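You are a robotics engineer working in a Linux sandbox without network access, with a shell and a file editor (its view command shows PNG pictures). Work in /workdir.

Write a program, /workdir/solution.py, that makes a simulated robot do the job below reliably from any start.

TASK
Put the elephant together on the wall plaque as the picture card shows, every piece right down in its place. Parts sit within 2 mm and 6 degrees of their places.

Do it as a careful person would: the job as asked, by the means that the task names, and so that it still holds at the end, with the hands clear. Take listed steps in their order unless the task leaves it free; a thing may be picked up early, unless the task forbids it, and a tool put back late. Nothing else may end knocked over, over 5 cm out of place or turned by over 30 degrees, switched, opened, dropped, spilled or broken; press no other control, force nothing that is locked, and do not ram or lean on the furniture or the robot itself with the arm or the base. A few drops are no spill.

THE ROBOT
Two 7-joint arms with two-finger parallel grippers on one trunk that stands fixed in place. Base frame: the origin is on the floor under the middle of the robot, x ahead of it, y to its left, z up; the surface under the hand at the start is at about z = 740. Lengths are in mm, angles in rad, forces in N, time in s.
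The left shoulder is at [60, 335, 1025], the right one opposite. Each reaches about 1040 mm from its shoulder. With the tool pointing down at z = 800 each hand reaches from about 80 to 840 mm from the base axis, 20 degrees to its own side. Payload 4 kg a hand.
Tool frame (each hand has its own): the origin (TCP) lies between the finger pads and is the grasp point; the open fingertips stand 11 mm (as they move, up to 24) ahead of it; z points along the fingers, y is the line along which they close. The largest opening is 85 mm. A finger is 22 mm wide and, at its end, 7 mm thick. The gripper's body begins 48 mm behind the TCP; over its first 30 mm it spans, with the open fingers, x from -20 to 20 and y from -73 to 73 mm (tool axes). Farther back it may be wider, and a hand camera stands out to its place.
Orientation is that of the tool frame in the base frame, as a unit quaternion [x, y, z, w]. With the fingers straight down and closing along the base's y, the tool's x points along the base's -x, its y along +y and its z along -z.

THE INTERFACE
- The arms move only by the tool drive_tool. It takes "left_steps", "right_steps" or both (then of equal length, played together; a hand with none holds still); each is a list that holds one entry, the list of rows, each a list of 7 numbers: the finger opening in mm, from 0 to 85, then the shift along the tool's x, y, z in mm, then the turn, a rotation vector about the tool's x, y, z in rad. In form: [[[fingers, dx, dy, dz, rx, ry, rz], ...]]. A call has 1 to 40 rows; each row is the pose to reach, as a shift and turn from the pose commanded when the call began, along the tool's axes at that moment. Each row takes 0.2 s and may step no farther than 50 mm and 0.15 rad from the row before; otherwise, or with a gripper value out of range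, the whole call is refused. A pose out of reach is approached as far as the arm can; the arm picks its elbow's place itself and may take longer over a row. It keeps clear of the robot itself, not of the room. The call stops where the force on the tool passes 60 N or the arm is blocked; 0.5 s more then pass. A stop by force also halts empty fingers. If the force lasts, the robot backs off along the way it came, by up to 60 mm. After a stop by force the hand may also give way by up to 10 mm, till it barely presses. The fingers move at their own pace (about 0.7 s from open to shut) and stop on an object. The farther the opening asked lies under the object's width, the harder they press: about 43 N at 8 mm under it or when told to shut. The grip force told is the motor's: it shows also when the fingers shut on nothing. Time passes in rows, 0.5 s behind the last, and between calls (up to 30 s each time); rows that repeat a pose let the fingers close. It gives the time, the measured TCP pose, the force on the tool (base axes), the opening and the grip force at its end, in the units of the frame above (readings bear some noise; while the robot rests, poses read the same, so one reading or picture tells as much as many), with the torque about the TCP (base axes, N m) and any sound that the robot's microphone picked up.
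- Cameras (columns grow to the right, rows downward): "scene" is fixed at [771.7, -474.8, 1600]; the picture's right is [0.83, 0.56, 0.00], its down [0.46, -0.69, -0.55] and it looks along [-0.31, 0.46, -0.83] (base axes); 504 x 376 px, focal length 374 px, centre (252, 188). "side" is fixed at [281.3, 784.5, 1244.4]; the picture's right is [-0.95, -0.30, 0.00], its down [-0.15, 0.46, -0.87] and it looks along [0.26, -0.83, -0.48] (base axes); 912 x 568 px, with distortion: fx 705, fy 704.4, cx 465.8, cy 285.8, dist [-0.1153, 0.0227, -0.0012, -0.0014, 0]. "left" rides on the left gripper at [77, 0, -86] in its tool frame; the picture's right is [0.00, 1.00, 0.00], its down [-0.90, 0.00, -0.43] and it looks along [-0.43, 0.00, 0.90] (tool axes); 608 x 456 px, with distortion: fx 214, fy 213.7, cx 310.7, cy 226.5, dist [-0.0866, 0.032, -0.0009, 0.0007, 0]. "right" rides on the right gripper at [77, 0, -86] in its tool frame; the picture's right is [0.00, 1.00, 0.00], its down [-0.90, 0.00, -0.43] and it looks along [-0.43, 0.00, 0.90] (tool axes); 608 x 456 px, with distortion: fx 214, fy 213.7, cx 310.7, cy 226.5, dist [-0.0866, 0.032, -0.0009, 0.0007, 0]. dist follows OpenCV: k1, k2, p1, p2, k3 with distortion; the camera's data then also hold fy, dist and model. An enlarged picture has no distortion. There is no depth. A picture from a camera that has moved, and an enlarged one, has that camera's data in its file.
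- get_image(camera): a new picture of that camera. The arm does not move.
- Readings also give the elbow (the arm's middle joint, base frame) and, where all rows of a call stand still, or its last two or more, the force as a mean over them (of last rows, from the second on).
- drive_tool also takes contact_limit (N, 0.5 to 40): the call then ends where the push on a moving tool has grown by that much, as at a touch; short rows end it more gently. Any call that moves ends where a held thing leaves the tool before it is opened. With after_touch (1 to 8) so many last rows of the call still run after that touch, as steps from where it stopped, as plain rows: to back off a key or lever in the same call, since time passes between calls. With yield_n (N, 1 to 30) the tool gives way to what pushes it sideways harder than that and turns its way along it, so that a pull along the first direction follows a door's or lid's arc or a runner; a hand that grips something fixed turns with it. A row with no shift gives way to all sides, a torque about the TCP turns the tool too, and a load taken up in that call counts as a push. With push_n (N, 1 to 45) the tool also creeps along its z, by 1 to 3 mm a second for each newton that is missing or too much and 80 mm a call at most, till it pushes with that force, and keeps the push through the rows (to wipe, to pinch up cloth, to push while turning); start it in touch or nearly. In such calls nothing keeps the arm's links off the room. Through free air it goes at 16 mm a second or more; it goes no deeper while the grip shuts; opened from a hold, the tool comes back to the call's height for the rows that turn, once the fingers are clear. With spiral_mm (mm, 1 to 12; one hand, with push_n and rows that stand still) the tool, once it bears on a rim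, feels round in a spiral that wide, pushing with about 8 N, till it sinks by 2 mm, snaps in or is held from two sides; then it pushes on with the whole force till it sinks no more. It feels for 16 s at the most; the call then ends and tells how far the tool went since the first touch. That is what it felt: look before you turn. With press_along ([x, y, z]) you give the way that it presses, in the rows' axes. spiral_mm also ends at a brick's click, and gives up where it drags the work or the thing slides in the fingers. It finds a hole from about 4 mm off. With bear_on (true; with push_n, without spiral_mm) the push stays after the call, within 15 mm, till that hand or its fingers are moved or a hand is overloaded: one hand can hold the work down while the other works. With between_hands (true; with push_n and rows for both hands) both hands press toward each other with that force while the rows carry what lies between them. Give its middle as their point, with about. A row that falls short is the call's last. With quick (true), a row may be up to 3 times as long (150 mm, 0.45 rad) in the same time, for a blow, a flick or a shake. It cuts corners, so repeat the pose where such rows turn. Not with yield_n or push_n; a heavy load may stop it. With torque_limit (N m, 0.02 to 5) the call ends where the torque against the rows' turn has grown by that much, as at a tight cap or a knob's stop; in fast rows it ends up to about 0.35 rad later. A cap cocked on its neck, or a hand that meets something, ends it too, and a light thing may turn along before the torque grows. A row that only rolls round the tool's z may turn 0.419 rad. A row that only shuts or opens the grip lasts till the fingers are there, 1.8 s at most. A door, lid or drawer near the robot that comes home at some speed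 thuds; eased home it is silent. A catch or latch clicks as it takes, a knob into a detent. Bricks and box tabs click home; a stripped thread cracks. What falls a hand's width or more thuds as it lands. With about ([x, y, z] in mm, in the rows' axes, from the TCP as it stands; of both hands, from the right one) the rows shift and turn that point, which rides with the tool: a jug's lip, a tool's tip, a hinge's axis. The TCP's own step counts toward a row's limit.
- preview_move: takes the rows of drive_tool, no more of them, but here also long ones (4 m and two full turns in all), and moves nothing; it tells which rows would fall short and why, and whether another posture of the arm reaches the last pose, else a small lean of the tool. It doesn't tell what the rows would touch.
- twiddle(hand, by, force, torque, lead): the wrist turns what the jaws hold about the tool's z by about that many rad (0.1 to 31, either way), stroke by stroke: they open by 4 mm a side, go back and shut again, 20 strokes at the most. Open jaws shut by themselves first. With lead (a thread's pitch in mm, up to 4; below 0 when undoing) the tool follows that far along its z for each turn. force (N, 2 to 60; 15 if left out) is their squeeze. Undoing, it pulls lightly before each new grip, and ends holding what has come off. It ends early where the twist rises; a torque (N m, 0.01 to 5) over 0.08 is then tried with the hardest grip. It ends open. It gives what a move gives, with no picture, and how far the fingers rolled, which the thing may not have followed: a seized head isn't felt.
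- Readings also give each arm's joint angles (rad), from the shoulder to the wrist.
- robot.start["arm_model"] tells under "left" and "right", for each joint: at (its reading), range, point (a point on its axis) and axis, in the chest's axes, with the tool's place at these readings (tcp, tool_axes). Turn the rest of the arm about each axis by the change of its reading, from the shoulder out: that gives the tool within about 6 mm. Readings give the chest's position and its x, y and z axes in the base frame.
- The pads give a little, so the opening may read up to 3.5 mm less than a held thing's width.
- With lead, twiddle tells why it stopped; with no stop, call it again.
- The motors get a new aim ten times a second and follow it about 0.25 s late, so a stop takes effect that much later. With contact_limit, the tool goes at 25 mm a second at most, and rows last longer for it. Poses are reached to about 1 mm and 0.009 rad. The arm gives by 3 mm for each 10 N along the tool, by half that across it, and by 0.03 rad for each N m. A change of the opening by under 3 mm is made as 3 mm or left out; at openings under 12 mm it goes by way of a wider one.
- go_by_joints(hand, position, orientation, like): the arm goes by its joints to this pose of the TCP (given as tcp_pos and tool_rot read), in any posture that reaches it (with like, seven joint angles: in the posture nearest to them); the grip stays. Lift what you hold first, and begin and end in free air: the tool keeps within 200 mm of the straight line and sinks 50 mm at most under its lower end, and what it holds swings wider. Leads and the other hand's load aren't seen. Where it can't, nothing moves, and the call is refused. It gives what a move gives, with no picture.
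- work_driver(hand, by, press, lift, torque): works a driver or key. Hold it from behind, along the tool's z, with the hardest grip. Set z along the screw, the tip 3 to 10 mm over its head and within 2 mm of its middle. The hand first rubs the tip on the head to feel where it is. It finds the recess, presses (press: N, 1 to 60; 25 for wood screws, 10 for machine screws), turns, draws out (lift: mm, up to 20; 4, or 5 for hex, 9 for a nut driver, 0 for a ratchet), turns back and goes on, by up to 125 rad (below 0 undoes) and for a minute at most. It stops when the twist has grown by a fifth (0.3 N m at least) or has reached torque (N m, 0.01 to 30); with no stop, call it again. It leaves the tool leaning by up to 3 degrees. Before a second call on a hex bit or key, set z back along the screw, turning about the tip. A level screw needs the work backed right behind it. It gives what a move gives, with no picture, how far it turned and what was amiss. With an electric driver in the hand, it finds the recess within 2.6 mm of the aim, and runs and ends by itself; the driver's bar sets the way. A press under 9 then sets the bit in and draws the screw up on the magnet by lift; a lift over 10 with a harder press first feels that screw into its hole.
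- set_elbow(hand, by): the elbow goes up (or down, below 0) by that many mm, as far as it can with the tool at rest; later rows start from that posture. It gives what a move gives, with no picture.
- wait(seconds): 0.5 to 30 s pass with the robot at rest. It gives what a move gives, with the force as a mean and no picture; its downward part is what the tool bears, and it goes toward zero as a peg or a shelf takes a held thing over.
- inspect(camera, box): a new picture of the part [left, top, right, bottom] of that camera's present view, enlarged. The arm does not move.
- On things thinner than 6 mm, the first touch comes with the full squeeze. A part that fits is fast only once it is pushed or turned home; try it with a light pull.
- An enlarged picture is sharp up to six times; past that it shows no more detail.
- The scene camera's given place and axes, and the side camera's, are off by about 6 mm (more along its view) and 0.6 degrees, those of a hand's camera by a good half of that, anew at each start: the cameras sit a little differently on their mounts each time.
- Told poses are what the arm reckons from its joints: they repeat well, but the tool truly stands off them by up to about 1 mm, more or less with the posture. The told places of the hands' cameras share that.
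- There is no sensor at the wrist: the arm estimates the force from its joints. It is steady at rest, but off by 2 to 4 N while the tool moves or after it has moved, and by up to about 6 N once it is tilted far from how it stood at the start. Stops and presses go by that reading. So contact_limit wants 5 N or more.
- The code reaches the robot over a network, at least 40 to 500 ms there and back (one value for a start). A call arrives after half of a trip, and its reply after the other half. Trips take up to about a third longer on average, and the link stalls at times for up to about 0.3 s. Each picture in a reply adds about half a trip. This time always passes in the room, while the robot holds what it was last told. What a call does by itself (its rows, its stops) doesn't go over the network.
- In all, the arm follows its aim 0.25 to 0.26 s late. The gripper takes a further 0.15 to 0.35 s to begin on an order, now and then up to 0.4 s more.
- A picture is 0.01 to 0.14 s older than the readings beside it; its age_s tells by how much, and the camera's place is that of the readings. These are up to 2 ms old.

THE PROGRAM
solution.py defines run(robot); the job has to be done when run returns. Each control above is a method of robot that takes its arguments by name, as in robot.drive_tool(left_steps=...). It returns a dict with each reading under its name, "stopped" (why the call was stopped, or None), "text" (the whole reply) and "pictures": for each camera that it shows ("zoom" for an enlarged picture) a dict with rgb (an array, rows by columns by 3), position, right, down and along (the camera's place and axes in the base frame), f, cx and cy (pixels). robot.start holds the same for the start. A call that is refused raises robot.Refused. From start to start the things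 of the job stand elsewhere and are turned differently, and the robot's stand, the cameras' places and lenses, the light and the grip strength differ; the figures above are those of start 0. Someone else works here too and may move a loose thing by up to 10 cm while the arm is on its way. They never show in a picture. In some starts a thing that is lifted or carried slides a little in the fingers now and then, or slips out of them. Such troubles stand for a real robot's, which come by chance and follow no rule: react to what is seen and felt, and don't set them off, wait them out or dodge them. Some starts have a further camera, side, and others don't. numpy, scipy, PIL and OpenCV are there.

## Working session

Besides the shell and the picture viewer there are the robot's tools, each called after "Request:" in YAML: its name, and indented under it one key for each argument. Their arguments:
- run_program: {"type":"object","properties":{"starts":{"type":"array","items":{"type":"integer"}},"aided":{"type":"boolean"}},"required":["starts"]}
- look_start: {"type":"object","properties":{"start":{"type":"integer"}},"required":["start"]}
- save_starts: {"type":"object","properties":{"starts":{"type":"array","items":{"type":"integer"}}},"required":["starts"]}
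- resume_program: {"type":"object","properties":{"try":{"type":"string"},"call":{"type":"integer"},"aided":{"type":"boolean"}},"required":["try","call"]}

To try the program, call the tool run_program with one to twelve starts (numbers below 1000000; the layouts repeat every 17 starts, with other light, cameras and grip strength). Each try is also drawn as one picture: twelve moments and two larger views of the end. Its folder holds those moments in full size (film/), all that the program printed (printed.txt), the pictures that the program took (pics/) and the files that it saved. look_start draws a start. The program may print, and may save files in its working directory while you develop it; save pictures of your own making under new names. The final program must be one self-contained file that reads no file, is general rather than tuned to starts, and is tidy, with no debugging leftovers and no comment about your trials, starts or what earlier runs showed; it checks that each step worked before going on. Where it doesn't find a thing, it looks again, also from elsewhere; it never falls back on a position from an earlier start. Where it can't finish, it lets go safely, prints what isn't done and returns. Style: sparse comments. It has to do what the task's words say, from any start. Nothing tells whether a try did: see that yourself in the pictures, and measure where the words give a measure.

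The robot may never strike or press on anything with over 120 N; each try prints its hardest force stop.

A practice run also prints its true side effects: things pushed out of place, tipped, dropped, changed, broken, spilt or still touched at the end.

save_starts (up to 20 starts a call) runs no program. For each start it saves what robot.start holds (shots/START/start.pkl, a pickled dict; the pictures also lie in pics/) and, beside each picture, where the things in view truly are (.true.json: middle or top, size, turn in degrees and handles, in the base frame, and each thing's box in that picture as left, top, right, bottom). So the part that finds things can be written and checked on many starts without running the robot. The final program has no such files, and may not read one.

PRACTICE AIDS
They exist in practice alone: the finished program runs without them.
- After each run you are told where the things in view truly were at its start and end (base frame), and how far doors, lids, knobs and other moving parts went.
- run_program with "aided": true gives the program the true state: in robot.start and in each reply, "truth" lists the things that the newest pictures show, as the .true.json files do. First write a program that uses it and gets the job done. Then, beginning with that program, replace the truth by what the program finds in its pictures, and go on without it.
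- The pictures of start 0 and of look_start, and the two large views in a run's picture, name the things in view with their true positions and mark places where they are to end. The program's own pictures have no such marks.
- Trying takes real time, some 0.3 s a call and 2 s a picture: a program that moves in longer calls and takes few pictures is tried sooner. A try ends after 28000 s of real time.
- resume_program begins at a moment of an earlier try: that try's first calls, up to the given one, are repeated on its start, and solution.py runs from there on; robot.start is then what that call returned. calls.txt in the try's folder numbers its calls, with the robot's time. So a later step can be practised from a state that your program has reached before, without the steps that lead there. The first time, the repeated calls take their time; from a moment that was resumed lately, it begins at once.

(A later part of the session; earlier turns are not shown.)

```bash
cd /workdir && cat src/d_arm.py && sed -n 1,300p src/e_job.py
```

```text
# ---------------------------------------------------------------- the arms

class Setback(Exception):
    """A step did not work out; the piece has to be looked for again."""


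class Arm:
    def __init__(self, robot, hand):
        self.robot, self.hand, self.reply = robot, hand, robot.start
        self.side = 1 if hand == "left" else -1
        self.shoulder = np.add(robot.start["chest position"], (60, 335 * self.side, 0))
        lens = robot.start["pictures"][hand]
        self.lens = np.array([[lens["f"], 0, lens["cx"]], [0, lens["f"], lens["cy"]], [0, 0, 1]])
        self.distortion = np.array(lens.get("dist", np.zeros(5)), float)
        self.picture_size = np.array(lens["rgb"].shape[1::-1], float)
        self.mount = pose(CAMERA_AXES.T @ CAMERA_AT)
        self.offset = np.zeros(3)
        self.opening = 85.0
        self.held = self.grip = self.width = None
        self.aim, self.cramped = self.tool, False

    def reading(self, name):
        return self.reply[f"{self.hand}_{name}"]

    @property
    def tool(self):
        return pose(self.offset + self.reading("tcp_pos"),
                    Rotation.from_quat(self.reading("tool_rot")).as_matrix())

    def wrist(self, T):
        return T[:3, 3] - WRIST_LENGTH * T[:3, 2] - self.shoulder

    def bearing(self, T):
        x, y, _ = self.wrist(T)
        return math.atan2(y, x)

    def winding(self, T, middle=math.pi - 0.27):
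        """How far the last joint is turned from the stop at which the camera faces the robot."""
        turn = self.side * (yaw_and_lean(T)[0] - self.bearing(T))
        return middle + math.remainder(turn - middle, 2 * math.pi)

    def reaches(self, T):
        wrist = self.wrist(T)
        span = np.linalg.norm(wrist)
        if not 320 < span < WRIST_REACH:
            return False
        droop = math.acos((span ** 2 + 314 ** 2 - 421 ** 2) / (2 * span * 314))
        hinge = unit(np.cross(UP, wrist))
        forearm = pose(turn=droop * hinge)[:3, :3] @ wrist / span
        # A hand that is not bent down from the forearm would make the wrist flip over.
        return (forearm @ T[:3, 2] > -0.3 and np.cross(hinge, forearm) @ T[:3, 2] > 0.2
                and 0.25 < self.winding(T) < 2 * math.pi - 0.75)

    def path(self, waypoints, step, turn):
        """Poses through the waypoints that turn the wrist the way round that it can go."""
        def state(T, winding):
            return np.r_[T[:3, 3], self.bearing(T) + self.side * winding, yaw_and_lean(T)[1]]

        last = state(self.tool, self.winding(self.tool, math.pi - self.reading("joint angles")[6]))
        poses = []
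        for T in waypoints:
            change = state(T, self.winding(T)) - last
            count = max(np.linalg.norm(change[:3]) / step, np.linalg.norm(change[3:]) / turn)
            for share in np.linspace(0, 1, int(count) + 2)[1:]:
                between = last + share * change
                poses.append(tool_pose(between[:3], between[3], between[4:]))
            last = last + change
        return poses

    def rows(self, poses):
        base = np.linalg.inv(self.aim)
        rows = [[float(self.opening), *map(float, twist(base @ T))] for T in poses]
        return {f"{self.hand}_steps": [rows]}

    def drive(self, poses, **options):
        """Run through the poses; True if the last one is reached."""
        self.reply = self.robot.drive_tool(**self.rows(poses), **options)
        miss = twist(np.linalg.inv(poses[-1]) @ self.tool)
        reached = np.linalg.norm(miss[:3]) < 2.5 and np.linalg.norm(miss[3:]) < 0.025
        free = reached and not self.reply["stopped"]
        self.aim = poses[-1] @ pose(0.3 * miss[:3], 0.3 * miss[3:]) if free else self.tool
        if self.held:
            self.held.pose = self.tool @ self.grip
            if self.reading("opening") < self.opening + 1.5:
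                self.held = None
                raise Setback("it slipped out of the fingers")
        return reached

    def move(self, *waypoints, step=40.0):
        for _ in range(3):
            poses = self.path(waypoints, step, 0.12) + [waypoints[-1]] * SETTLING_ROWS
            for first in range(0, len(poses), 24):
                reached = self.drive(poses[first:first + 24])
                if self.reply["stopped"]:
                    raise Setback("the arm was stopped on its way")
            if reached:
                return
            waypoints = waypoints[-1:]
        self.cramped = True
        raise Setback("the arm fell short")

    def uncramp(self):
        """Go back to the posture of the start, by the joints."""
        with contextlib.suppress(Setback):
            self.move(lifted(self.tool, 120))
        position, orientation, joints = (list(self.robot.start[f"{self.hand}_{name}"])
                                         for name in ("tcp_pos", "tool_rot", "joint angles"))
        self.reply = self.robot.go_by_joints(hand=self.hand, position=position,
                                             orientation=orientation, like=joints)
        self.aim, self.cramped = self.tool, False

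    def lower(self, *waypoints, force=7.0):
        """Go on till the end or a touch; gives the way that is left."""
        self.drive(self.path(waypoints, 3.5, 0.12)[:40], contact_limit=force)
        return np.linalg.norm(waypoints[-1][:3, 3] - self.tool[:3, 3])

    def press(self, force):
        """Push straight down, circling a little so that nothing jams."""
        sway = [pose((x, y, 0)) @ self.tool for x, y in circle((0, 0), 0.8, 8)]
        self.drive([self.tool] * 2 + sway + [self.tool] * 2, push_n=force,
                   press_along=list(map(float, -self.tool[2, :3])))

    def set_fingers(self, opening, rows=3):
        self.opening = float(np.clip(opening, 0, 85))
        self.drive([self.aim] * rows)

    def can_follow(self, waypoints):
        poses = self.path(waypoints, 250.0, 0.8)[:40]
        return "fall short" not in self.robot.preview_move(**self.rows(poses))["text"]

    def look(self, region=None, margin=12.0):
        """A picture enlarged to some points with a margin in mm, or else the whole view."""
        size, middle = self.picture_size, self.picture_size / 2
        if region is not None:
            camera = self.tool @ pose(turn=CAMERA_AXES) @ self.mount
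            seen = apply(np.linalg.inv(camera), region)
            seen[:, 2] = np.maximum(seen[:, 2], np.abs(seen[:, :2]).max(1) / 1.5)
            pixels = cv2.projectPoints(seen, np.zeros(3), np.zeros(3), self.lens, self.distortion)[0]
            border = margin * self.lens[0, 0] / seen[:, 2].mean()
            low = np.maximum(pixels.min((0, 1)) - border, 0)
            high = np.minimum(pixels.max((0, 1)) + border, size)
            size = size * np.clip(((high - low) / size).max(), 0.2, 1)
            middle = np.clip((low + high) / 2, size / 2, self.picture_size - size / 2)
        box = [int(v) for v in np.r_[middle - size / 2, middle + size / 2]]
        shot = self.robot.inspect(camera=self.hand, box=box)["pictures"]["zoom"]
        axes = Rotation.from_matrix(np.transpose([shot["right"], shot["down"], shot["along"]]))
        camera = pose(self.tool[:3, 3], axes.as_matrix()) @ self.mount
        rgb = cv2.GaussianBlur(np.asarray(shot["rgb"], np.float32), (0, 0), 0.7)
        return View(rgb, shot["f"], (shot["cx"] - 0.5, shot["cy"] - 0.5), camera, self.tool,
                    self.reading("opening"))


class Relief:
    """Heights of the table, the card, the board and some things on it, grown by 2 mm."""
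    CORNER = np.array([-550.0, -400.0])

    def __init__(self, board, things, card_span):
        self.to_board = np.linalg.inv(board)
        self.heights = np.full((800, 1100), BOARD_Z - BOARD_THICKNESS, np.float32)
        sides = [BOARD_X, BOARD_Y]
        self.add(board, RECTANGLE * np.ptp(sides, 1) + np.mean(sides, 1), BOARD_Z)
        for thing in things:
            if tilt(thing.pose) < 0.7:
                self.add(thing.pose, thing.outline, thing.height)
                for peg in thing.pegs:
                    self.add(thing.pose, peg, thing.height + PEG_HEIGHT)
            else:
                cloud = apply(self.to_board @ thing.pose, thing.points)
                hull = cv2.convexHull(cloud[:, :2].astype(np.float32))[:, 0]
                self.add(board, hull, cloud[:, 2].max())
        self.top = self.heights.max()
        y, x = np.ogrid[:800, :1100]
        beside_card = (x + self.CORNER[0] < card_span[0]) | (x + self.CORNER[0] > card_span[1])
        behind = y + self.CORNER[1] - CARD_FOOT - 80 * beside_card
        card = BOARD_Z - BOARD_THICKNESS + CARD_SLOPE * behind
        self.heights = grow(np.maximum(self.heights, card.astype(np.float32)), 2)

    def add(self, T, polygon, z):
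        face = apply(self.to_board @ T, at_height(polygon, z))
        layer = np.full_like(self.heights, -1e3)
        fill(layer, face[:, :2] - self.CORNER, float(face[:, 2].max()))
        np.maximum(self.heights, layer, out=self.heights)

    def gaps(self, cloud):
        cloud = apply(self.to_board, cloud)
        return cloud[:, 2] - lookup(self.heights, cloud[:, :2] - self.CORNER)

    def clearance(self, T, cloud):
        return self.gaps(apply(T, cloud)).min()

    def hides(self, cloud, eye):
        rays = unit(eye - cloud)
        return np.any([self.gaps(cloud + way * rays) < -2 for way in (1, 4, 8, 13, 20, 30)], 0)

    def support(self, point):
        """The height on which a piece would lie there; None off the working area."""
        x, y, _ = apply(self.to_board, point)
        if abs(x) < 520 and -300 < y < CARD_FOOT + 35:
            return point[2] - np.median(self.gaps(patch(point, 8)))
        return None


# ---------------------------------------------------------------- the job

Pick = namedtuple("Pick", "cost arm grasp opening")


def levelled(T, z=None):
    """The pose without its tilt, and at another height if one is given."""
    x, y, own = T[:3, 3]
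    yaw = math.atan2(T[1, 0] - T[0, 1], T[0, 0] + T[1, 1])
    return pose((x, y, own if z is None else z), yaw * UP)


def turned(T, yaw):
    return pose(T[:3, 3], yaw * UP) @ pose(turn=T[:3, :3])


def squared_up(piece, T):
    """The pose with the piece's face exactly level or upright, if it is nearly so."""
    square = round(tilt(T) / (math.pi / 2)) * math.pi / 2
    if abs(tilt(T) - square) > 0.3:
        return None
    correction = pose(turn=(square - tilt(T)) * unit(np.cross(UP, T[:3, 2])))
    return pose(piece.centre(T)) @ correction @ pose(-piece.centre(T)) @ T


YAWS = sorted(np.arange(-11, 13) * math.pi / 12, key=abs)
PLAQUE_CORNERS = at_height(Plaque.outline, 0)
CLOSE_LOOKS = [(150, 150), (350, 140), (350, -60), (150, -130), (0, 0), (-150, -130), (-350, -60),
               (-350, 140), (-150, 150)]


class Job:
    def __init__(self, robot):
        self.robot = robot
        self.arms = [Arm(robot, "left"), Arm(robot, "right")]
        self.pieces = elephant()
        self.plaque = Plaque(self.pieces)
        self.board = self.active = None
        self.misses = Counter()
        self.card_span = (-math.inf, math.inf)

    # -------- getting about

    def relief(self, without=None):
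        return Relief(self.plaque.pose if self.board is None else self.board,
                      [thing for thing in [self.plaque, *self.pieces]
                       if thing.pose is not None and thing is not without], self.card_span)

    def raised(self, arm, T, relief, opening=None):
        """The pose, lifted as far as the hand and its load need to pass over everything."""
        cloud = gripper_points(arm.opening if opening is None else opening)
        if arm.held:
            cloud = np.vstack([cloud, apply(arm.grip, arm.held.points)])
        over_all = self.board[2, 3] + max(CARRY_HEIGHT, relief.top + 9)
        return lifted(T, max(0, over_all - apply(T, cloud)[:, 2].min(),
                             9 - relief.clearance(T, cloud)))

    def rise(self, arm):
        arm.move(self.raised(arm, arm.tool, self.relief(arm.held)), step=20.0)

    def travel(self, arm, target, opening=None):
        """Bring the hand to the target, or to a safe height over it."""
        if self.active not in (None, arm):
            self.park(self.active)
        self.active = arm
        relief = self.relief(arm.held)
        if self.raised(arm, arm.tool, relief)[2, 3] > arm.tool[2, 3] + 8:
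            self.rise(arm)
        if opening is not None:
            arm.opening = opening
        arm.move(*[self.raised(arm, T, relief) for T in arm.path([target], 110.0, 0.35)],
                 step=25.0 if arm.held else 40.0)

    def park(self, arm):
        aside = tool_pose(arm.shoulder + (320, 105 * arm.side, -15), arm.side * 1.0)
        if self.board is None:
            arm.move(aside)
        else:
            self.travel(arm, aside, 85)
        self.active = None

    def viewpoint(self, arm, point, radius, offset, like=None):
        """A tool pose near `like` that shows a round patch from about point + offset."""
        yaw = yaw_and_lean(arm.tool if like is None else like)[0]
        winding = arm.winding(arm.tool if like is None else like)
        homeward = unit((arm.shoulder - point) * (1, 1, 0))
        options = []
        for back, turn, pitch in itertools.product((0, 40, 90, 150, 220, 300), YAWS, (0, 0.2, 0.4)):
            eye = point + offset + back * homeward
            T = tool_pose(eye, yaw + turn) @ pose(turn=(0, pitch, 0)) @ pose(-CAMERA_AT)
            x, y, z = CAMERA_AXES.T @ T[:3, :3].T @ (point - eye)
            half = math.atan(radius / np.linalg.norm(point - eye))
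            cropped = max(abs(math.atan2(y, z) + 0.2), abs(math.atan2(x, z)) - 0.25) + half - 0.6
            options.append((back / 40 + abs(arm.winding(T) - winding) + 2 * pitch
                            + 20 * max(cropped, 0), T))
        for _, T in sorted(options, key=lambda option: option[0]):
            if arm.reaches(T):
                return T
        raise Setback("there is no place to look from")

    def look_at(self, arm, point, radius, offset, like=None):
        self.travel(arm, self.viewpoint(arm, point, radius, offset, like),
                    None if arm.held else 85)
        return arm.look(patch(point, radius), 0)

    def nearest_arm(self, point):
        return min(self.arms, key=lambda arm: np.linalg.norm(arm.shoulder - point)
                   - (100 if arm is self.active else 0))

    # -------- knowing where things are

    def sight(self, view, thing):
        alike = view.blank()
        if thing.colour == "orange":
            border = ring(Plaque.outline, 10)[0]
            for outline, z, value in ((border, BOARD_Z, 1), (border, 0, 0), (points("painted legs"), 0, 1)):
                fill(alike, view.project(apply(self.plaque.pose, at_height(outline, z))), value)
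        colours = ("orange", "red") if thing.colour == "orange" else (thing.colour,)
        for other in self.pieces:
            if other is not thing and other.pose is not None and other.colour in colours:
                other.draw(alike, view, other.pose)
        if thing.colour == "green" and thing.base.seated:
            for dot in circle((0, 0), DOT_RING, 18):
                fill(alike, view.project(apply(self.goal(thing), patch((*dot, thing.entry), 2.4))))
        return Sight(view, view.gripper_mask(), alike, self.relief(thing))

    def set_plaque(self, T):
        for piece in self.pieces:
            if piece.seated:
                piece.pose = T @ np.linalg.inv(self.plaque.pose) @ piece.pose
        self.plaque.pose = T

    def spot_plaque(self, view):
        last, fits = self.plaque.pose, []
        for guess in plaque_guesses(view):
            if last is None or guess[:3, 0] @ last[:3, 0] > 0:
                self.set_plaque(guess)
                fits.append(fit(self.plaque, guess, [self.sight(view, self.plaque)],
                                (8, 8, 8, 0.02, 0.02, 0.05), 8.0))
        T, share = max(fits, key=lambda result: result[1], default=(None, 0))
        found = share > GOOD_FIT
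        self.set_plaque(levelled(T, None if last is None else last[2, 3]) if found else last)
        return found

    def find_plaque(self, arm):
        for x, y in ((480, 150), (520, 0), (420, 300), (600, 150)):
            target = tool_pose((x, y * arm.side, TABLE_Z + 270), arm.side * 1.0)
            if self.board is None:
                arm.move(target)
            else:
                self.travel(arm, target)
            ahead = grid((400, 800), (-250, 300), [TABLE_Z])
            if self.spot_plaque(arm.look(ahead, 0)) or self.spot_plaque(arm.look()):
                return
        raise Setback("the plaque cannot be found")

    def track_plaque(self, view):
        start = levelled(self.plaque.pose, self.board[2, 3])
        sights = [self.sight(view, self.plaque)]
        T, share = max((fit(self.plaque, start, sights, (3, 3, 0.6, 0.002, 0.002, 0.02), reach)
                        for reach in (1.8, 4.0)), key=lambda result: result[1])
        if share > GOOD_FIT - 0.15:
            self.set_plaque(T)
        return share > GOOD_FIT - 0.15

    def spot_card(self, views):
        """Find how far the picture card reaches to the sides, by the teal of its picture."""
        line = grid(np.arange(-450, 451, 5), [CARD_FOOT + 36], [15])
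        teal = np.zeros(len(line), bool)
        for view in views:
            pixels = view.project(apply(self.board, line))
            teal |= (has_colour(lookup(view.rgb, pixels), "teal") & view.contains(pixels, 2)
                     & (lookup(view.gripper_mask(), pixels) == 0))
        if teal.sum() > 15 and 300 < np.ptp(line[teal, 0]) < 360:
            self.card_span = (line[teal, 0].min() - CARD_MARGIN, line[teal, 0].max() + CARD_MARGIN)

    def calibrate(self, arm):
        """Find how the hand camera sits from views of the plaque, and its height by a touch."""
        centre, seen = self.plaque.pose[:3, 3].copy(), []
        for winding, shift in ((0.6, (-60, 70)), (0.6, (-60, -70)), (2.1, (0, 0)), (3.7, (30, 0))):
            like = tool_pose(centre, arm.bearing(tool_pose(centre, 0)) + arm.side * winding)
            view = self.look_at(arm, centre, 130, np.r_[shift, 240], like)
            T, share = fit(self.plaque, self.plaque.pose, [self.sight(view, self.plaque)],
                           (8, 8, 8, 0.03, 0.03, 0.03), 9.0)
            if share > GOOD_FIT:
                seen.append((view.camera, apply(np.linalg.inv(view.camera) @ T, PLAQUE_CORNERS)))
        if len(seen) < 3:
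            return False

        def errors(v):
            corners = apply(self.plaque.pose @ pose(v[6:9], v[9:]), PLAQUE_CORNERS)
            misses = [apply(camera @ pose(v[:3], v[3:6]), local) - corners for camera, local in seen]
            return np.r_[np.ravel(misses) / 0.3, v[:6] / (4, 4, 4, 0.006, 0.006, 0.006)]

        best = least_squares(errors, np.zeros(12), x_scale="jac").x
        arm.mount = arm.mount @ pose(best[:3], best[3:6])
        plaque = self.plaque.pose @ pose(best[6:9], best[9:])

        bare = apply(plaque, (-50, -40, 0))
        touch = turned(tool_pose(bare + fingertip(16) * UP, 0), yaw_and_lean(arm.tool)[0])
        if not arm.reaches(lifted(touch, CARRY_HEIGHT)):
            touch[:3, 3] = apply(plaque, (105, -55, fingertip(16)))
        self.travel(arm, touch, 16)
        arm.move(lifted(touch, 12))
        arm.lower(lifted(touch, -9), force=6.0)
        error = arm.tool[2, 3] - touch[2, 3]
        self.rise(arm)
        if abs(error) < 8:
            arm.mount = pose(CAMERA_AXES.T @ (-error * UP)) @ arm.mount
            plaque = lifted(plaque, error)
        if arm is self.arms[0]:
            self.board = self.plaque.pose = levelled(plaque)
        else:
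            arm.offset = (self.board[2, 3] - plaque[2, 3]) * UP
        return True

    def sights(self, piece, guess, views):
        """Of two views the first is shifted, so that the arm's errors don't make their rays miss."""
        sights = [self.sight(view, piece) for view in views]
        if len(views) == 2:
            centres = [piece.centre(fit(piece, guess, [sight], (3, 3, 2, 0.03, 0.03, 0.1), 3.0)[0])
                       for sight in sights]
            across = unit(np.cross(centres[0] - views[0].eye, centres[1] - views[1].eye))
            miss = np.clip((centres[1] - centres[0]) @ across, -1.5, 1.5)
            sights[0] = sights[0]._replace(view=views[0].moved(pose(miss * across)))
        return sights

    def resting_pose(self, piece, guess, views):
        """Fit a piece that lies somewhere; it is taken as level unless a tilt fits better."""
        sights = self.sights(piece, guess, views)
        T, share = fit(piece, guess, sights, (5, 5, 3, 0.15, 0.15, 0.15), 5.0)
        if share < 0.9:
            T, share = max((T, share), fit(piece, T, sights, (3, 3, 2, 0.1, 0.1, 0.1), 3.0),
                           key=lambda result: result[1])
        level = squared_up(piece, T)
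        if level is None:
            return T, share
        level, level_share = fit(piece, level, sights, (2, 2, 2, 1e-4, 1e-4, 0.05), 2.5,
                                 pose(piece.centre(level)))
        return (level, level_share) if level_share > share - 0.06 else (T, share)

    def sightings(self, piece, views, upset):
        """Poses in which the views show the piece, each with its merit."""
        view = views[-1]
        sight = self.sight(view, piece)
        rough = candidates(piece, sight, upset)[:14 if upset else 2]
        if rough and piece.pose is not None:
            rough.append((rough[0][0], piece.pose))
        for score, guess in rough:
            T, share = self.resting_pose(piece, guess, [view])
            if len(views) > 1 and share > GOOD_FIT - 0.1:
                T, share = self.resting_pose(piece, T, views)
            shown = view.contains(view.project(apply(T, piece.points)), 0).mean()
            if (share > GOOD_FIT + 0.1 and shown > 0.8 and sight.relief.clearance(T, piece.points) < 10
                    and np.linalg.norm(piece.centre(T) - piece.centre(guess)) < 20):
                yield share + score - 0.04 * tilt(T), piece, T

    def spot_pieces(self, views, wanted, upset=False):
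        """Give poses to those of the wanted pieces that are seen; upset also tries toppled ones."""
        fits = [entry for piece in wanted
                for entry in self.sightings(piece, views, upset or piece.round)]
        view, taken, spotted = views[-1], views[-1].blank(), []
        for _, piece, T in sorted(fits, key=lambda entry: -entry[0]):
            if piece not in spotted and not lookup(taken, view.project(piece.centre(T)[None])):
                piece.pose = T
                piece.draw(taken, view, T)
                spotted.append(piece)
        return spotted

    def missing(self):
        return [piece for piece in self.pieces if piece.pose is None]

    def look_round(self, arm, cloud, across=None, like=None):
        """Two views of some points from opposite sides, by default their long ones."""
        centre = cloud.mean(0)
        radius = np.linalg.norm(cloud - centre, axis=1).max() + 22
        if across is None:
            across = np.linalg.eigh(np.cov(cloud[:, :2].T))[1][:, 0]
        return [self.look_at(arm, centre, radius, np.r_[aside * unit(across), 175], like)
                for aside in (-100, 100)]

    def examine_strays(self, view, examined):
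        """Look closely at patches that no known piece explains; a toppled one may lie there."""
        for piece in self.missing():
            for border, support in patches(piece, self.sight(view, piece)):
                cloud = view.ground(border, support + 10)
                centre = cloud.mean(0)
                if piece.pose is None and all(math.dist(centre, old) > 25 for old in examined):
                    examined.append(centre)
                    with contextlib.suppress(Setback):
                        views = self.look_round(self.nearest_arm(centre), cloud)
                        self.spot_pieces(views, self.missing(), upset=True)

    def look_down(self, point, radius):
        point = np.r_[point[:2], self.board[2, 3]]
        return self.look_at(self.nearest_arm(point), point, radius, (radius + 120) * UP)

    def look_for_plaque(self):
        view = self.look_down(self.plaque.pose[:3, 3], 170)
        if not (self.track_plaque(view) or self.spot_plaque(view)):
```

```bash
cd /workdir && sed -n 300,730p src/e_job.py
```

```text
        if not (self.track_plaque(view) or self.spot_plaque(view)):
            self.find_plaque(self.active)
        return view

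    def search(self, near=None):
        """Find the plaque and all loose pieces anew: widely at first, then from close by."""
        for piece in self.pieces:
            if not piece.seated:
                piece.pose = None
        views, examined = [self.look_for_plaque()], []
        self.spot_pieces(views, self.missing())
        wide = [] if near is None else [(near, 120)]
        wide += [(apply(self.board, (x, 50, 0)), 190) for x in (-240, 240)]
        close = [[(apply(self.board, (x, y, 0)), 150)] for x, y in CLOSE_LOOKS]
        for looks in [wide, *close]:
            for point, radius in looks:
                if self.missing():
                    views.append(self.look_down(point, radius))
                    self.spot_pieces(views[-1:], self.missing())
            self.spot_card(views)
            while views:
                self.examine_strays(views.pop(0), examined)

    # -------- choosing a way

    def picks(self, piece, T, relief):
        """Grasps that an arm can take on the piece at T, best first."""
        options = []
        for grasp in piece.grasps:
            tool = T @ grasp.tool
            if tool[2, 2] > -0.55 or abs(tool[2, 1]) > 0.45:
                continue
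            arms = [arm for arm in self.arms if arm.reaches(lifted(tool, 45))]
            if not arms or relief.clearance(tool, gripper_points(grasp.width - 1)) < 0.8:
                continue
            for play, extra in ((22, 0), (14, 0.3), (8, 1)):
                opening = min(grasp.width + play, 85)
                if min(relief.clearance(tool, gripper_points(o))
                       for o in (opening, (opening + grasp.width) / 2)) > 0.8:
                    cost = (grasp.cost + extra + 3 * abs(tool[2, 1]) + 6 * (1 + tool[2, 2])
                            + 2 * self.misses[id(grasp)])
                    options += [Pick(cost + np.linalg.norm(arm.wrist(tool)) / 400
                                     + abs(arm.winding(tool) - 2.6) / 10, arm, grasp, opening)
                                for arm in arms]
                    break
        return sorted(options, key=lambda pick: pick.cost)

    @staticmethod
    def can_let_go(arm, tool, width, relief):
        return arm.reaches(lifted(tool, 40)) and all(
            relief.clearance(tool, gripper_points(opening)) > 0.2 for opening in (width, width + 6))

    def goal(self, piece):
        if piece.base is None or not piece.base.seated:
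            return self.plaque.pose @ piece.home
        return piece.base.pose @ np.linalg.inv(piece.base.home) @ piece.home

    def in_the_way(self, piece):
        """The loose pieces that lie on the place of this one."""
        to_place = np.linalg.inv(self.goal(piece))
        return [other for other in self.pieces
                if other is not piece and not other.seated and other.pose is not None
                and depth_in(piece.outline, apply(to_place @ other.pose, other.points)[:, :2]).max() > 0]

    def ready(self, piece):
        return (piece.base is None or piece.base.seated) and not self.in_the_way(piece)

    def to_seat(self, piece, arm, grip, width, now, relief):
        """The tool pose that puts the piece in its place, if the hand can take it."""
        goal = self.goal(piece)
        goals = [goal]
        if piece.round:
            yaw = twist(np.linalg.inv(goal) @ levelled(now @ grip))[5]
            goals = [goal @ pose(turn=(yaw + turn) * UP) for turn in YAWS]
        for goal in goals:
            tool = goal @ np.linalg.inv(grip)
            if tool[2, 2] > -0.9:
                break
            if self.can_let_go(arm, tool, width, relief):
                return tool
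        return None

    def free_spots(self, piece, relief):
        """For each arm some bare places on the board, on its side but near the middle."""
        radius = min(np.abs(piece.outline).max(), 32)
        disc = np.vstack([patch(UP, r) for r in np.arange(3, radius + 16, 5)])
        spots = apply(self.board, grid(np.arange(BOARD_X[0] + 35, BOARD_X[1] - 34, 20),
                                       np.arange(BOARD_Y[0] + 35, BOARD_Y[1] - 34, 20), [BOARD_Z]))
        spots = [spot for spot in spots if relief.clearance(pose(spot), disc) > 0]
        return {arm: sorted(spots, key=lambda spot: math.dist(spot[:2], (520, 150 * arm.side)))[:30:3]
                for arm in self.arms}

    def on_board(self, piece, arm, grip, width, attitude, relief, spots):
        """Poses of the piece, in some attitude but turned any way, in which the arm can leave it."""
        if (attitude @ np.linalg.inv(grip))[2, 2] > -0.55:
            return
        for spot, yaw in itertools.product(spots, YAWS):
            T = turned(attitude, yaw)
            cloud = apply(T, piece.points)
            T[:3, 3] += spot - np.r_[piece.centre(T)[:2], cloud[:, 2].min()]
            if (self.can_let_go(arm, T @ np.linalg.inv(grip), width, relief)
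                    and relief.clearance(T, piece.points) > -0.5):
                yield T

    def can_seat_from(self, piece, T, relief):
        return any(self.to_seat(piece, pick.arm, np.linalg.inv(pick.grasp.tool), pick.grasp.width,
                                T @ pick.grasp.tool, relief) is not None
                   for pick in self.picks(piece, T, relief))

    def routes(self, piece, relief, to_seat):
        """Where to take a piece, in order of merit, as functions that give a tool pose or None."""
        def seat(*hold):
            return self.to_seat(piece, *hold, relief)

        def board(arm, grip, width, attitude, suits):
            poses = self.on_board(piece, arm, grip, width, attitude, relief, spots[arm])
            return next((T @ np.linalg.inv(grip) for T in poses if suits(T)), None)

        def face_up(arm, grip, width, now, anywhere=False):
            if abs(grip[1, 2]) > 0.9:
                # Held by its faces, it is leant over till it will settle on its back.
                leaning = tool_pose((0, 0, 0), 0) @ pose(turn=(-LEAN * grip[1, 2], 0, 0)) @ grip
                return board(arm, grip, width, leaning, lambda T: True) if piece.broad else None
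            return board(arm, grip, width, levelled(now @ grip),
                         lambda T: anywhere or self.can_seat_from(piece, T, relief))

        def on_side(arm, grip, width, now):
            down = unit(grip[2, :3] * (1, 1, 0))
            return board(arm, grip, width, pose(turn=np.array([UP, np.cross(UP, down), -down])),
                         lambda T: tilt(piece.pose) > 2.3
                         or T[:3, 2] @ unit(arm.shoulder - T[:3, 3]) > 0.8)

        if to_seat:
            yield seat
        spots = self.free_spots(piece, relief)
        yield face_up
        if tilt(piece.pose) > 0.8:
            yield on_side
        if not to_seat:
            yield lambda *hold: face_up(*hold, anywhere=True)

    def plan(self, piece, refused):
        relief = self.relief(piece)
        picks = [pick for pick in self.picks(piece, piece.pose, relief)
                 if (pick.arm, id(pick.grasp)) not in refused]
        for route, pick in itertools.product(self.routes(piece, relief, self.ready(piece)), picks):
            tool = piece.pose @ pick.grasp.tool
            target = route(pick.arm, np.linalg.inv(pick.grasp.tool), pick.grasp.width, tool)
            if target is not None:
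                return pick, target
        return None, None

    # -------- handling a piece

    def size_up(self, piece, arm, like):
        """Measure the piece from close above, or from two sides if it may have toppled."""
        if tilt(piece.pose) < 0.5:
            radius = np.abs(piece.outline).max() + 18
            top = self.look_at(arm, piece.centre(), radius, 175 * UP, like)
            T, share = self.resting_pose(piece, piece.pose, [top])
            if share > SURE_FIT:
                piece.pose = T
                return top
        face = piece.pose[:2, 2] if abs(piece.pose[2, 2]) < 0.7 else None
        views = self.look_round(arm, apply(piece.pose, piece.points), face, like)
        if piece not in self.spot_pieces(views, [piece, *self.missing()], upset=True):
            raise Setback("it is not where it was")
        return views[-1]

    def fetch(self, piece):
        """Pick the piece up; gives the arm that holds it."""
        refused, top, looker = set(), None, None
        for _ in range(20):
            pick, target = self.plan(piece, refused)
            if pick is None and looker is None:
                looker = self.nearest_arm(piece.centre())
                top = self.size_up(piece, looker, None)
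                continue
            if pick is None:
                break
            arm, tool = pick.arm, piece.pose @ pick.grasp.tool
            if arm is not looker:
                top, looker = self.size_up(piece, arm, tool), arm
                continue
            if not arm.can_follow([lifted(tool, 45), tool, lifted(tool, 45), lifted(target, 40), target]):
                refused.add((arm, id(pick.grasp)))
                continue
            self.travel(arm, tool, pick.opening)
            T, share = self.resting_pose(piece, piece.pose,
                                         [top, arm.look(apply(piece.pose, piece.points))])
            if share < GOOD_FIT:
                self.misses[id(pick.grasp)] += 1
                raise Setback("it is not where it was")
            piece.pose = T
            for again in self.picks(piece, T, self.relief(piece)):
                if again.grasp is pick.grasp and again.arm is arm:
                    self.misses[id(pick.grasp)] += 1
                    self.take(piece, again)
                    self.misses[id(pick.grasp)] -= 1
                    return arm
            refused.add((arm, id(pick.grasp)))
        raise Setback("there is no way to take it")

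    def take(self, piece, pick):
        arm, grasp = pick.arm, pick.grasp
        tool = piece.pose @ grasp.tool
        approach = unit(UP - tool[2, 1] * tool[:3, 1])
        arm.opening = pick.opening
        arm.move(pose(22 * approach) @ tool)
        left = arm.lower(tool)
        if left > 4:
            raise Setback("something is in the fingers' way")
        if arm.reply["stopped"]:
            arm.move(lifted(arm.tool, 1.0))
        arm.set_fingers(grasp.width - 9, 5)
        if abs(arm.reading("opening") - grasp.width) > 5.5:
            raise Setback("the fingers did not close on it")
        arm.held, arm.width = piece, grasp.width
        arm.grip = np.linalg.inv(arm.tool) @ piece.pose
        self.rise(arm)
        self.see_grip(arm, True)

    def see_grip(self, arm, fresh=False):
        """Measure how the held piece sits in the fingers, where it may have slid."""
        piece = arm.held
        sights = [self.sight(arm.look(apply(piece.pose, piece.points)), piece)]
        pads = arm.tool @ pose((fingertip(arm.width) - 4) * UP)
        if fresh:
            T, share = fit(piece, piece.pose, sights, (1, 2, 0.4, 0.015, 0.015, 0.1), 3.5, pads)
        else:
            T, share = fit(piece, piece.pose, sights, (0.3, 0.3, 0.2, 0.003, 0.005, 0.01), 1.5, pads)
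        if share < 0.8:
            slides = [pads @ pose(shift) @ np.linalg.inv(pads) @ piece.pose
                      for shift in grid((0, -4, 4), [0], (0, -4, 4))]
            slid, slid_share = max((fit(piece, start, sights, (4, 1, 4, 0.02, 0.06, 0.05), 4.0, pads)
                                    for start in slides), key=lambda result: result[1])
            if slid_share > share + 0.2:
                T, share = slid, slid_share
        if share < GOOD_FIT - 0.1:
            raise Setback("it does not sit in the fingers as it should")
        piece.pose, arm.grip = T, np.linalg.inv(arm.tool) @ T

    def let_go(self, arm):
        arm.held = None
        arm.set_fingers(arm.width + 6)
        if abs(arm.tool[2, 1]) > 0.5:
            arm.move(arm.tool @ pose(-35 * UP), step=10.0)
        self.rise(arm)

    def anchored(self, view):
        """A view in the plaque's frame, which keeps the arm's errors out of a measurement."""
        if not self.track_plaque(view):
            raise Setback("the plaque is not where it was")
        return view.moved(np.linalg.inv(self.plaque.pose))

    def insert(self, arm):
        """Lower the held piece into its place; False if the hand cannot do that with this grip."""
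        piece, close = arm.held, False
        for _ in range(6):
            target = self.to_seat(piece, arm, arm.grip, arm.width, arm.tool, self.relief(piece))
            if target is None:
                break
            if not close:
                self.travel(arm, target)
            elif arm.lower(lifted(target, piece.entry + 4), force=10.0) < 4:
                arm.move(lifted(target, piece.entry + 4))
            else:
                raise Setback("something lies on its place")
            self.anchored(arm.look(patch(piece.centre(self.goal(piece)), 110), 0))
            self.see_grip(arm)
            was, close = target, True
            target = self.to_seat(piece, arm, arm.grip, arm.width, was, self.relief(piece))
            if target is None or np.linalg.norm(arm.tool[:3, 3] - target[:3, 3]) > piece.entry + 7:
                continue
            arm.lower(lifted(target, piece.entry + 2), lifted(target, -3))
            if arm.tool[2, 3] - target[2, 3] > 0.8:
                arm.press(15)
            if arm.tool[2, 3] - target[2, 3] < 2.0:
                return True
            arm.move(lifted(arm.tool, piece.entry + 4))
        return False

    def seat_in(self, piece, anchored_views):
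        """The piece's pose if the views show it right down in its place, or else None."""
        views = [view.moved(self.plaque.pose) for view in anchored_views]
        goal = self.goal(piece)
        T, share = fit(piece, goal, self.sights(piece, goal, views),
                       (0.8, 0.8, 0.6, 1e-4, 1e-4, 0.03), 2.0)
        if share < 0.9:
            free, free_share = self.resting_pose(piece, piece.pose, views)
            if free_share > share + 0.1:
                T, share = free, free_share
        x, y, z, _, _, yaw = twist(np.linalg.inv(goal) @ T)
        if (share > GOOD_FIT and math.hypot(x, y) < 1.9 and z < 1.5 and tilt(T) < 0.05
                and (piece.round or abs(yaw) < 0.08)):
            return levelled(T, goal[2, 3])
        return None

    def check_seat(self, piece, arm):
        """Look at a placed piece from two sides, and from others while it seems out of place."""
        centre = piece.centre(self.goal(piece))
        views = [self.anchored(arm.look(patch(centre, 85), 0))]
        for offset in ((0, 0, 165), (-70, 60, 165), (-70, -60, 165)):
            views.append(self.anchored(self.look_at(arm, centre, 85, np.array(offset))))
            T = self.seat_in(piece, views[-2:])
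            if T is not None:
                piece.pose, piece.seated = T, True
                return
        raise Setback("it is not right down in its place")

    @staticmethod
    def laid_flat(piece):
        """Where a piece comes to rest that leans on the edge of its back."""
        cloud = apply(piece.pose, piece.points)
        edge = pose(cloud[cloud[:, 2].argmin()])
        fall = pose(turn=-tilt(piece.pose) * unit(np.cross(UP, piece.pose[:3, 2])))
        return edge @ fall @ np.linalg.inv(edge) @ piece.pose

    def put_aside(self, arm):
        piece = arm.held
        for route in self.routes(piece, self.relief(piece), False):
            target = route(arm, arm.grip, arm.width, arm.tool)
            if target is not None:
                self.travel(arm, target)
                arm.lower(lifted(target, -8))
                self.let_go(arm)
                if abs(target[2, 1]) > 0.5:
                    piece.pose = self.laid_flat(piece)
                return
        raise Setback("there is no place to set it down")

    def handle(self, piece):
        """Move the piece once: into its place, or else to where it can be taken better."""
        arm = self.fetch(piece)
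        if self.ready(piece) and self.insert(arm):
            self.let_go(arm)
            self.check_seat(piece, arm)
        else:
            self.put_aside(arm)

    def free_hand(self):
        """Set down whatever the working hand holds, and draw the hand back."""
        arm = self.active
        if arm.held:
            with contextlib.suppress(Setback):
                self.put_aside(arm)
        if arm.held:
            with contextlib.suppress(Setback):
                arm.lower(lifted(arm.tool, -130))
            arm.held = None
        if arm.opening < 85:
            arm.set_fingers(max(arm.opening, arm.reading("opening") + 8))
        if arm.cramped:
            arm.uncramp()
        self.rise(arm)

    # -------- the whole job

    def place(self, piece):
        moved, in_doubt = piece, piece.pose is None
        for _ in range(ATTEMPTS):
            try:
                if in_doubt:
                    self.free_hand()
                    self.search(None if moved.pose is None else moved.centre())
                    in_doubt = False
                if piece.pose is None:
                    print(f"The {piece.name} cannot be found.")
                    return
                moved = (self.in_the_way(piece) + [piece])[0]
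                self.handle(moved)
                if piece.seated:
                    return
            except (Setback, self.robot.Refused) as setback:
                print(f"{moved.name}: {setback}; looking again")
                in_doubt = True
        self.free_hand()

    def review(self):
        """Check that the uppermost pieces still sit; True if the elephant is whole."""
        self.look_for_plaque()
        arm, centre = self.active, self.plaque.pose[:3, 3]
        views = [self.anchored(self.look_at(arm, centre, 130, np.array([-50, y, 230])))
                 for y in (-70, 70)]
        covered = [piece.base for piece in self.pieces if piece.seated]
        for piece in self.pieces:
            if piece.seated and piece not in covered and self.seat_in(piece, views) is None:
                try:
                    self.check_seat(piece, arm)
                except Setback as setback:
                    print(f"{piece.name}: {setback}")
                    piece.pose, piece.seated = None, False
        return all(piece.seated for piece in self.pieces)

    def assemble(self):
        self.park(self.arms[1])
        self.active = self.arms[0]
        self.find_plaque(self.arms[0])
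        self.board = self.plaque.pose
        for arm in self.arms:
            if not self.calibrate(arm):
                self.find_plaque(arm)
                if not self.calibrate(arm):
                    raise Setback("the plaque is not seen well")
        for _ in range(ROUNDS):
            for piece in self.pieces:
                if not piece.seated and (piece.base is None or piece.base.seated):
                    self.place(piece)
            if self.review():
                return

    def withdraw(self):
        if self.active and self.board is not None:
            self.free_hand()
            self.park(self.active)


def run(robot):
    job = Job(robot)
    for stage in (job.assemble, job.withdraw):
        try:
            stage()
        except (Setback, robot.Refused) as trouble:
            print(f"Stopped early: {trouble}")
    left = [piece.name for piece in job.pieces if not piece.seated]
    print("Not in place: " + ", ".join(left) if left else "The elephant is together.")
```

```bash
cd /workdir && cat src/z_dev.py src/z_drop.py mk.sh off.py t9.py t10.py ed.py; ls runs
```

```text
# ======== development tail
import pickle, sys, time, traceback, os
np.set_printoptions(suppress=True, precision=2, linewidth=200)
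NUM = {}
_LOG = open('log.txt', 'w'); _print = print
def print(*a, **k):
    _print(*a, file=_LOG, flush=True)
    if not str(a[0]).startswith(' '): _print(*a)
DEV = dict(n=0, calls=0, pics=0, truth={}, job=None)
def _fmt(T):
    return f"{np.round(T[:3,3],1)} yaw {math.degrees(math.atan2(T[1,0],T[0,0])):.1f} tilt {math.degrees(tilt(T)):.1f}"
_fit = fit
def fit(thing, start, sights, spread, reach, frame=None):
    T, share = _fit(thing, start, sights, spread, reach, frame)
    DEV['n'] += 1
    who = sys._getframe(1).f_code.co_name
    if who == '<genexpr>': who = sys._getframe(2).f_code.co_name + ('' if thing.name == 'plaque' else '_slid')
    if who == 'sights': return T, share
    d = twist(np.linalg.inv(start) @ T)
    print(f"   fit{DEV['n']} {who} {thing.name} pics {[NUM.get(id(s.view.rgb)) for s in sights]} share {share:.2f} -> {_fmt(T)} d {d[:3]} {np.degrees(d[3:])}")
    ims = []
    for sight in sights:
        view = sight.view
        im = view.rgb.clip(0,255).astype(np.uint8).copy()
        for m, col in zip(sight[1:3], ((255,0,255),(0,255,255))):
            cv2.drawContours(im, cv2.findContours(m, cv2.RETR_LIST, cv2.CHAIN_APPROX_NONE)[0], -1, col, 1)
        at, normals, found, scale = match_edges(thing, T, sight, 1.0)
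        px = view.project(apply(T, at)); e = ((px-found)*normals).sum(1)
        for q, x in zip(px, e):
            col = (255,0,0) if np.isnan(x) else (0,255,0) if abs(x) < 3*math.hypot(.3,.12*scale) else (0,0,255)
            cv2.circle(im, (int(q[0]*8), int(q[1]*8)), 10, col, -1, cv2.LINE_AA, 3)
        cv2.putText(im, f"{DEV['n']} {who} {thing.name} {share:.2f}", (4,16), 0, .55, (255,255,255), 2)
        ims.append(cv2.resize(im, (608,456)))
    cv2.imwrite(f"fit{DEV['n']:03d}.jpg", np.hstack(ims)[...,::-1], [1, 80])
    return T, share
_look = Arm.look
def look(self, region=None, margin=12.0):
    v = _look(self, region, margin); DEV['pics'] += 1; v.number = NUM[id(v.rgb)] = DEV['pics']
    job = DEV['job']
    state = dict(rgb=cv2.imencode('.png', DEV['shot']['rgb'])[1], focal=v.focal, centre=v.centre, camera=v.camera, tool=v.tool, opening=v.opening, hand=self.hand,
                 pieces={p.name: (p.pose, p.seated) for p in job.pieces}, plaque=job.plaque.pose, board=job.board, grip=self.grip, held=self.held and self.held.name, width=self.width, call=DEV['calls'])
    pickle.dump(state, open(f'view{v.number:03d}.pkl', 'wb'))
    print(f"   pic{v.number} {self.hand} f {v.focal:.0f} eye {v.eye.round()} call {DEV['calls']}")
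    return v
Arm.look = look
_drive = Arm.drive
def drive(self, poses, **options):
    try:
        return _drive(self, poses, **options)
    finally:
        m = self.tool[:3,3]-poses[-1][:3,3]; r = self.reply
        who = sys._getframe(1).f_code.co_name + '<' + sys._getframe(2).f_code.co_name
        extra = [l for l in r['text'].split('\n') if not l.startswith(('left_','right_','t:','chest','left joints','right joints','hardest press'))]
        print(f"  c{DEV['calls']} t{r['t']} {self.hand} {who} n{len(poses)} {list(options.values())[:1] or ''} at {self.tool[:3,3].round(1)} miss {m.round(1)} {np.degrees(twist(np.linalg.inv(poses[-1])@self.tool)[3:]).round(1)} w{self.winding(self.tool):.1f} j567 {np.round(self.reading('joint angles')[4:], 1)} o{self.opening:.0f}/{self.reading('opening')} F{self.reading('ft_force')}", *[e[:70] for e in extra])
Arm.drive = drive
def _wrap(name, show):
    f = getattr(Job, name)
    def g(self, *a, **k):
        t = time.process_time(); r = f(self, *a, **k); print(f" {name}", show(self, r, *a), f"cpu {time.process_time()-t:.1f}"); return r
    setattr(Job, name, g)
_wrap('plan', lambda s, r, p, *a: f"{p.name} none" if r[0] is None else f"{p.name} {r[0].arm.hand} cost {r[0].cost:.1f} gcost {r[0].grasp.cost} w {r[0].grasp.width:.1f} open {r[0].opening:.0f} pitch {180-math.degrees(tilt(r[0].grasp.tool)):.0f} target {r[1][:3,3].round()}")
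_wrap('calibrate', lambda s, r, arm: f"{arm.hand} mount {CAMERA_AXES@arm.mount[:3,3]} {np.degrees(twist(arm.mount)[3:])} offset {arm.offset} plaque {_fmt(s.plaque.pose)}")
_wrap('seat_in', lambda s, r, p, *a: f"{p.name} seated {r is not None} rel {twist(np.linalg.inv(s.plaque.pose@p.home)@(p.pose if r is None else r))[:3]} {np.degrees(twist(np.linalg.inv(s.plaque.pose@p.home)@(p.pose if r is None else r))[3:])}")
_wrap('spot_pieces', lambda s, r, v, w, *a: '; '.join(f"{p.name}: {_fmt(p.pose)}" for p in r))
_cand = candidates
def candidates(piece, sight, upset):
    r = _cand(piece, sight, upset); print('   cand', piece.name, upset, [(round(s,2), T[:2,3].round().tolist(), round(math.degrees(tilt(T)))) for s, T in r[:10]]); return r
_init = Job.__init__
def init(self, robot):
    _init(self, robot); DEV['job'] = self
Job.__init__ = init
class Proxy:
    def __init__(self, robot): self.r = robot
    def __getattr__(self, name):
        f = getattr(self.r, name)
        if name in ('start', 'Refused'): return f
        def g(**k):
            DEV['calls'] += 1; r = f(**k)
            if name == 'inspect': DEV['shot'] = r['pictures']['zoom']
            if name == 'preview_move': print('   preview', r['text'][:200].replace('\n', ' '))
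            return r
        return g
_run = run
def run(robot):
    try:
        _run(Proxy(robot))
    except Exception:
        print(traceback.format_exc())
    print('calls', DEV['calls'], 'pics', DEV['pics'], 'cpu', time.process_time())

# ---- practice: topple some pieces first
_assemble = Job.assemble
def assemble(self):
    self.park(self.arms[1]); self.active = self.arms[0]
    self.find_plaque(self.arms[0]); self.board = self.plaque.pose
    for arm in self.arms: self.calibrate(arm)
    self.search()
    rng = np.random.default_rng(int(abs(self.robot.start['pictures']['scene']['rgb'].sum())) % 100000)
    for i in [0, rng.choice([1, 4, 5, 8, 4, 5])]:
        piece = self.pieces[i]
        try:
            if piece.pose is None or tilt(piece.pose) > .5: continue
            ready, self.ready = self.ready, lambda p: False
            try: arm = self.fetch(piece)
            finally: del self.ready
            spot = piece.centre() if rng.random() < .6 else apply(self.plaque.pose, (rng.uniform(-90, 90), rng.uniform(-50, 50), 0))
            for _ in range(60):
                way = rng.uniform(0, 2*math.pi); lean = rng.uniform(.7, 1.15)
                T = tool_pose(np.r_[spot[:2], 800], yaw_and_lean(arm.tool)[0] + rng.uniform(-.7, .7), (lean*math.cos(way), lean*math.sin(way), 0))
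                T = self.raised(arm, T, self.relief(piece))
                if arm.reaches(T) and arm.can_follow([T]): break
            self.travel(arm, T); arm.held = None; arm.set_fingers(arm.width + 25); piece.pose = None
            arm.move(arm.tool @ pose(-30*UP))
            print('DROPPED', piece.name, np.round(spot))
            arm.move(lifted(tool_pose(arm.tool[:3, 3], yaw_and_lean(arm.tool)[0]), 40))
        except Setback as e:
            print('DROP failed', e); self.free_hand()
    for p in self.pieces: p.pose = None
    print('GO', DEV['calls'])
    for _ in range(ROUNDS):
        for piece in self.pieces:
            if not piece.seated and (piece.base is None or piece.base.seated): self.place(piece)
        if self.review(): return
Job.assemble = assemble
ATTEMPTS, ROUNDS = 7, 1
#!/bin/bash
# mk.sh [dev]: assemble main.py and solution.py
cd /workdir
python3 - "$@" <<'PY'
import sys,glob
s=''.join(open(f).read() for f in sorted(glob.glob('src/[a-y]_*.py'))).replace('@SHAPES@',open('src/shapes.txt').read())
s=s.rstrip()+'\n'
open('main.py','w').write(s)
if len(sys.argv)>1:
    if sys.argv[1]!='none': open('solution.py','w').write(s+'\n\n'+''.join(open(f'src/z_{a}.py').read() for a in sys.argv[1:]))
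else: open('solution.py','w').write(s)
PY
import sys,pickle,time,re,glob
exec(open('main.py').read())
np.set_printoptions(suppress=True,precision=1,linewidth=200)
class R: start=pickle.load(open('shots/12/start.pkl','rb'))
JOB=Job(R)
def load(d,n):
    s=pickle.load(open(f'{d}/view{int(n):03d}.pkl','rb')); rgb=cv2.GaussianBlur(cv2.imdecode(s['rgb'],1).astype(np.float32),(0,0),.7)
    return s,View(rgb,s['focal'],s['centre'],s['camera'],s['tool'],s['opening'])
def job_at(d,n):
    s,v=load(d,n); job=JOB; job.board=s['board']; job.plaque.pose=s['plaque']
    for p in job.pieces: p.pose,p.seated=s['pieces'][p.name]
    return job,v
def piece(name): return next(p for p in JOB.pieces if p.name==name)
def fmt(T): return f"{T[:3,3]} y{math.degrees(math.atan2(T[1,0],T[0,0])):.0f} t{math.degrees(tilt(T)):.0f}"
def overlay(thing,T,sight,text=''):
    view=sight.view; im=view.rgb.clip(0,255).astype(np.uint8).copy()
    at,normals,found,scale=match_edges(thing,T,sight,1.0)
    px=view.project(apply(T,at)); e=((px-found)*normals).sum(1)
    for q,x in zip(px,e):
        col=(255,0,0) if np.isnan(x) else (0,255,0) if abs(x)<3*math.hypot(.3,.12*scale) else (0,0,255)
        cv2.circle(im,(int(q[0]*8),int(q[1]*8)),8,col,-1,cv2.LINE_AA,3)
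    cv2.putText(im,text,(4,16),0,.55,(255,255,255),2); return cv2.resize(im,(608,456))[...,::-1]
def sheet(tiles,c=3):
    tiles=list(tiles)
    while len(tiles)%c: tiles.append(tiles[0]*0)
    cv2.imwrite('/workdir/v/ov.png',np.vstack([np.hstack(tiles[i:i+c]) for i in range(0,len(tiles),c)]))
exec(open('off.py').read())
print([(p.name,p.broad) for p in JOB.pieces])
job,v=job_at('runs/013_start15',85); job.track_plaque(v); print(fmt(job.plaque.pose))
for d,n,name in(('runs/013_start15',97,'hind leg'),('runs/013_start15',124,'hind leg'),('runs/013_start15',141,'hind leg'),('runs/013_start14',29,'tail')):
    job,v=job_at(d,n+1); p=piece(name); p.pose=None
    r=sorted(job.sightings(p,[load(d,n)[1],v],True),key=lambda e:-e[0]); print(d,n,*[f'{e[0]:.2f} {fmt(e[2])};' for e in r[:3]])
exec(open('off.py').read())
tiles=[]
for d,n,name,truth in(('runs/013_start15',124,'hind leg',97),('runs/013_start15',141,'hind leg',97),('runs/013_start14',29,'tail',None)):
    if truth:
        job,v=job_at(d,truth+1); p=piece(name); p.pose=None
        G=max(job.sightings(p,[load(d,truth)[1],v],True),key=lambda e:e[0])[2]
    job,v=job_at(d,n+1); p=piece(name); vs=[load(d,n)[1],v]; p.pose=None
    r=[]
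    for sc,g in candidates(p,job.sight(v,p),True)[:14]:
        T,s1=job.resting_pose(p,g,[v]); T2,s2=job.resting_pose(p,T,vs); r.append((s2,T2,sc,s1))
    print([(round(e[2],2),round(e[3],2),round(e[0],2)) for e in r])
    if truth: T,s2=job.resting_pose(p,G,vs); print('truth',s2)
    else: s2,T=max(r,key=lambda e:e[0])[:2]
    for s in job.sights(p,T,vs):
        im=overlay(p,T,s,f'{s2:.2f}').copy(); cv2.drawContours(im,cv2.findContours((has_colour(s.view.rgb,'orange')&~covered(s)).astype(np.uint8),cv2.RETR_LIST,cv2.CHAIN_APPROX_NONE)[0],-1,(255,255,255),1); tiles.append(im)
sheet(tiles,2)
def sub(f,a,b):
    s=open(f).read(); assert s.count(a)==1,(f,a,s.count(a)); open(f,'w').write(s.replace(a,b))
def between(f,a,b,new):
    s=open(f).read(); i=s.index(a); j=s.index(b,i) if b else len(s); open(f,'w').write(s[:i]+new+s[j:])
A,B,C,D,J,Z=('src/'+n+'.py' for n in('a_head','b_models','c_vision','d_arm','e_job','z_dev'))
002_start1
003_start1
004_start1
005_start1
006_start1
008_start1
009_start1
010_start0
010_start1
010_start2
010_start3
010_start4
010_start5
011_start1
011_start13
011_start15
011_start6
011_start7
011_start8
012_start10
012_start11
012_start12
012_start15
012_start8
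012_start9
013_start12
013_start14
013_start15
013_start16
013_start8
013_start9
```

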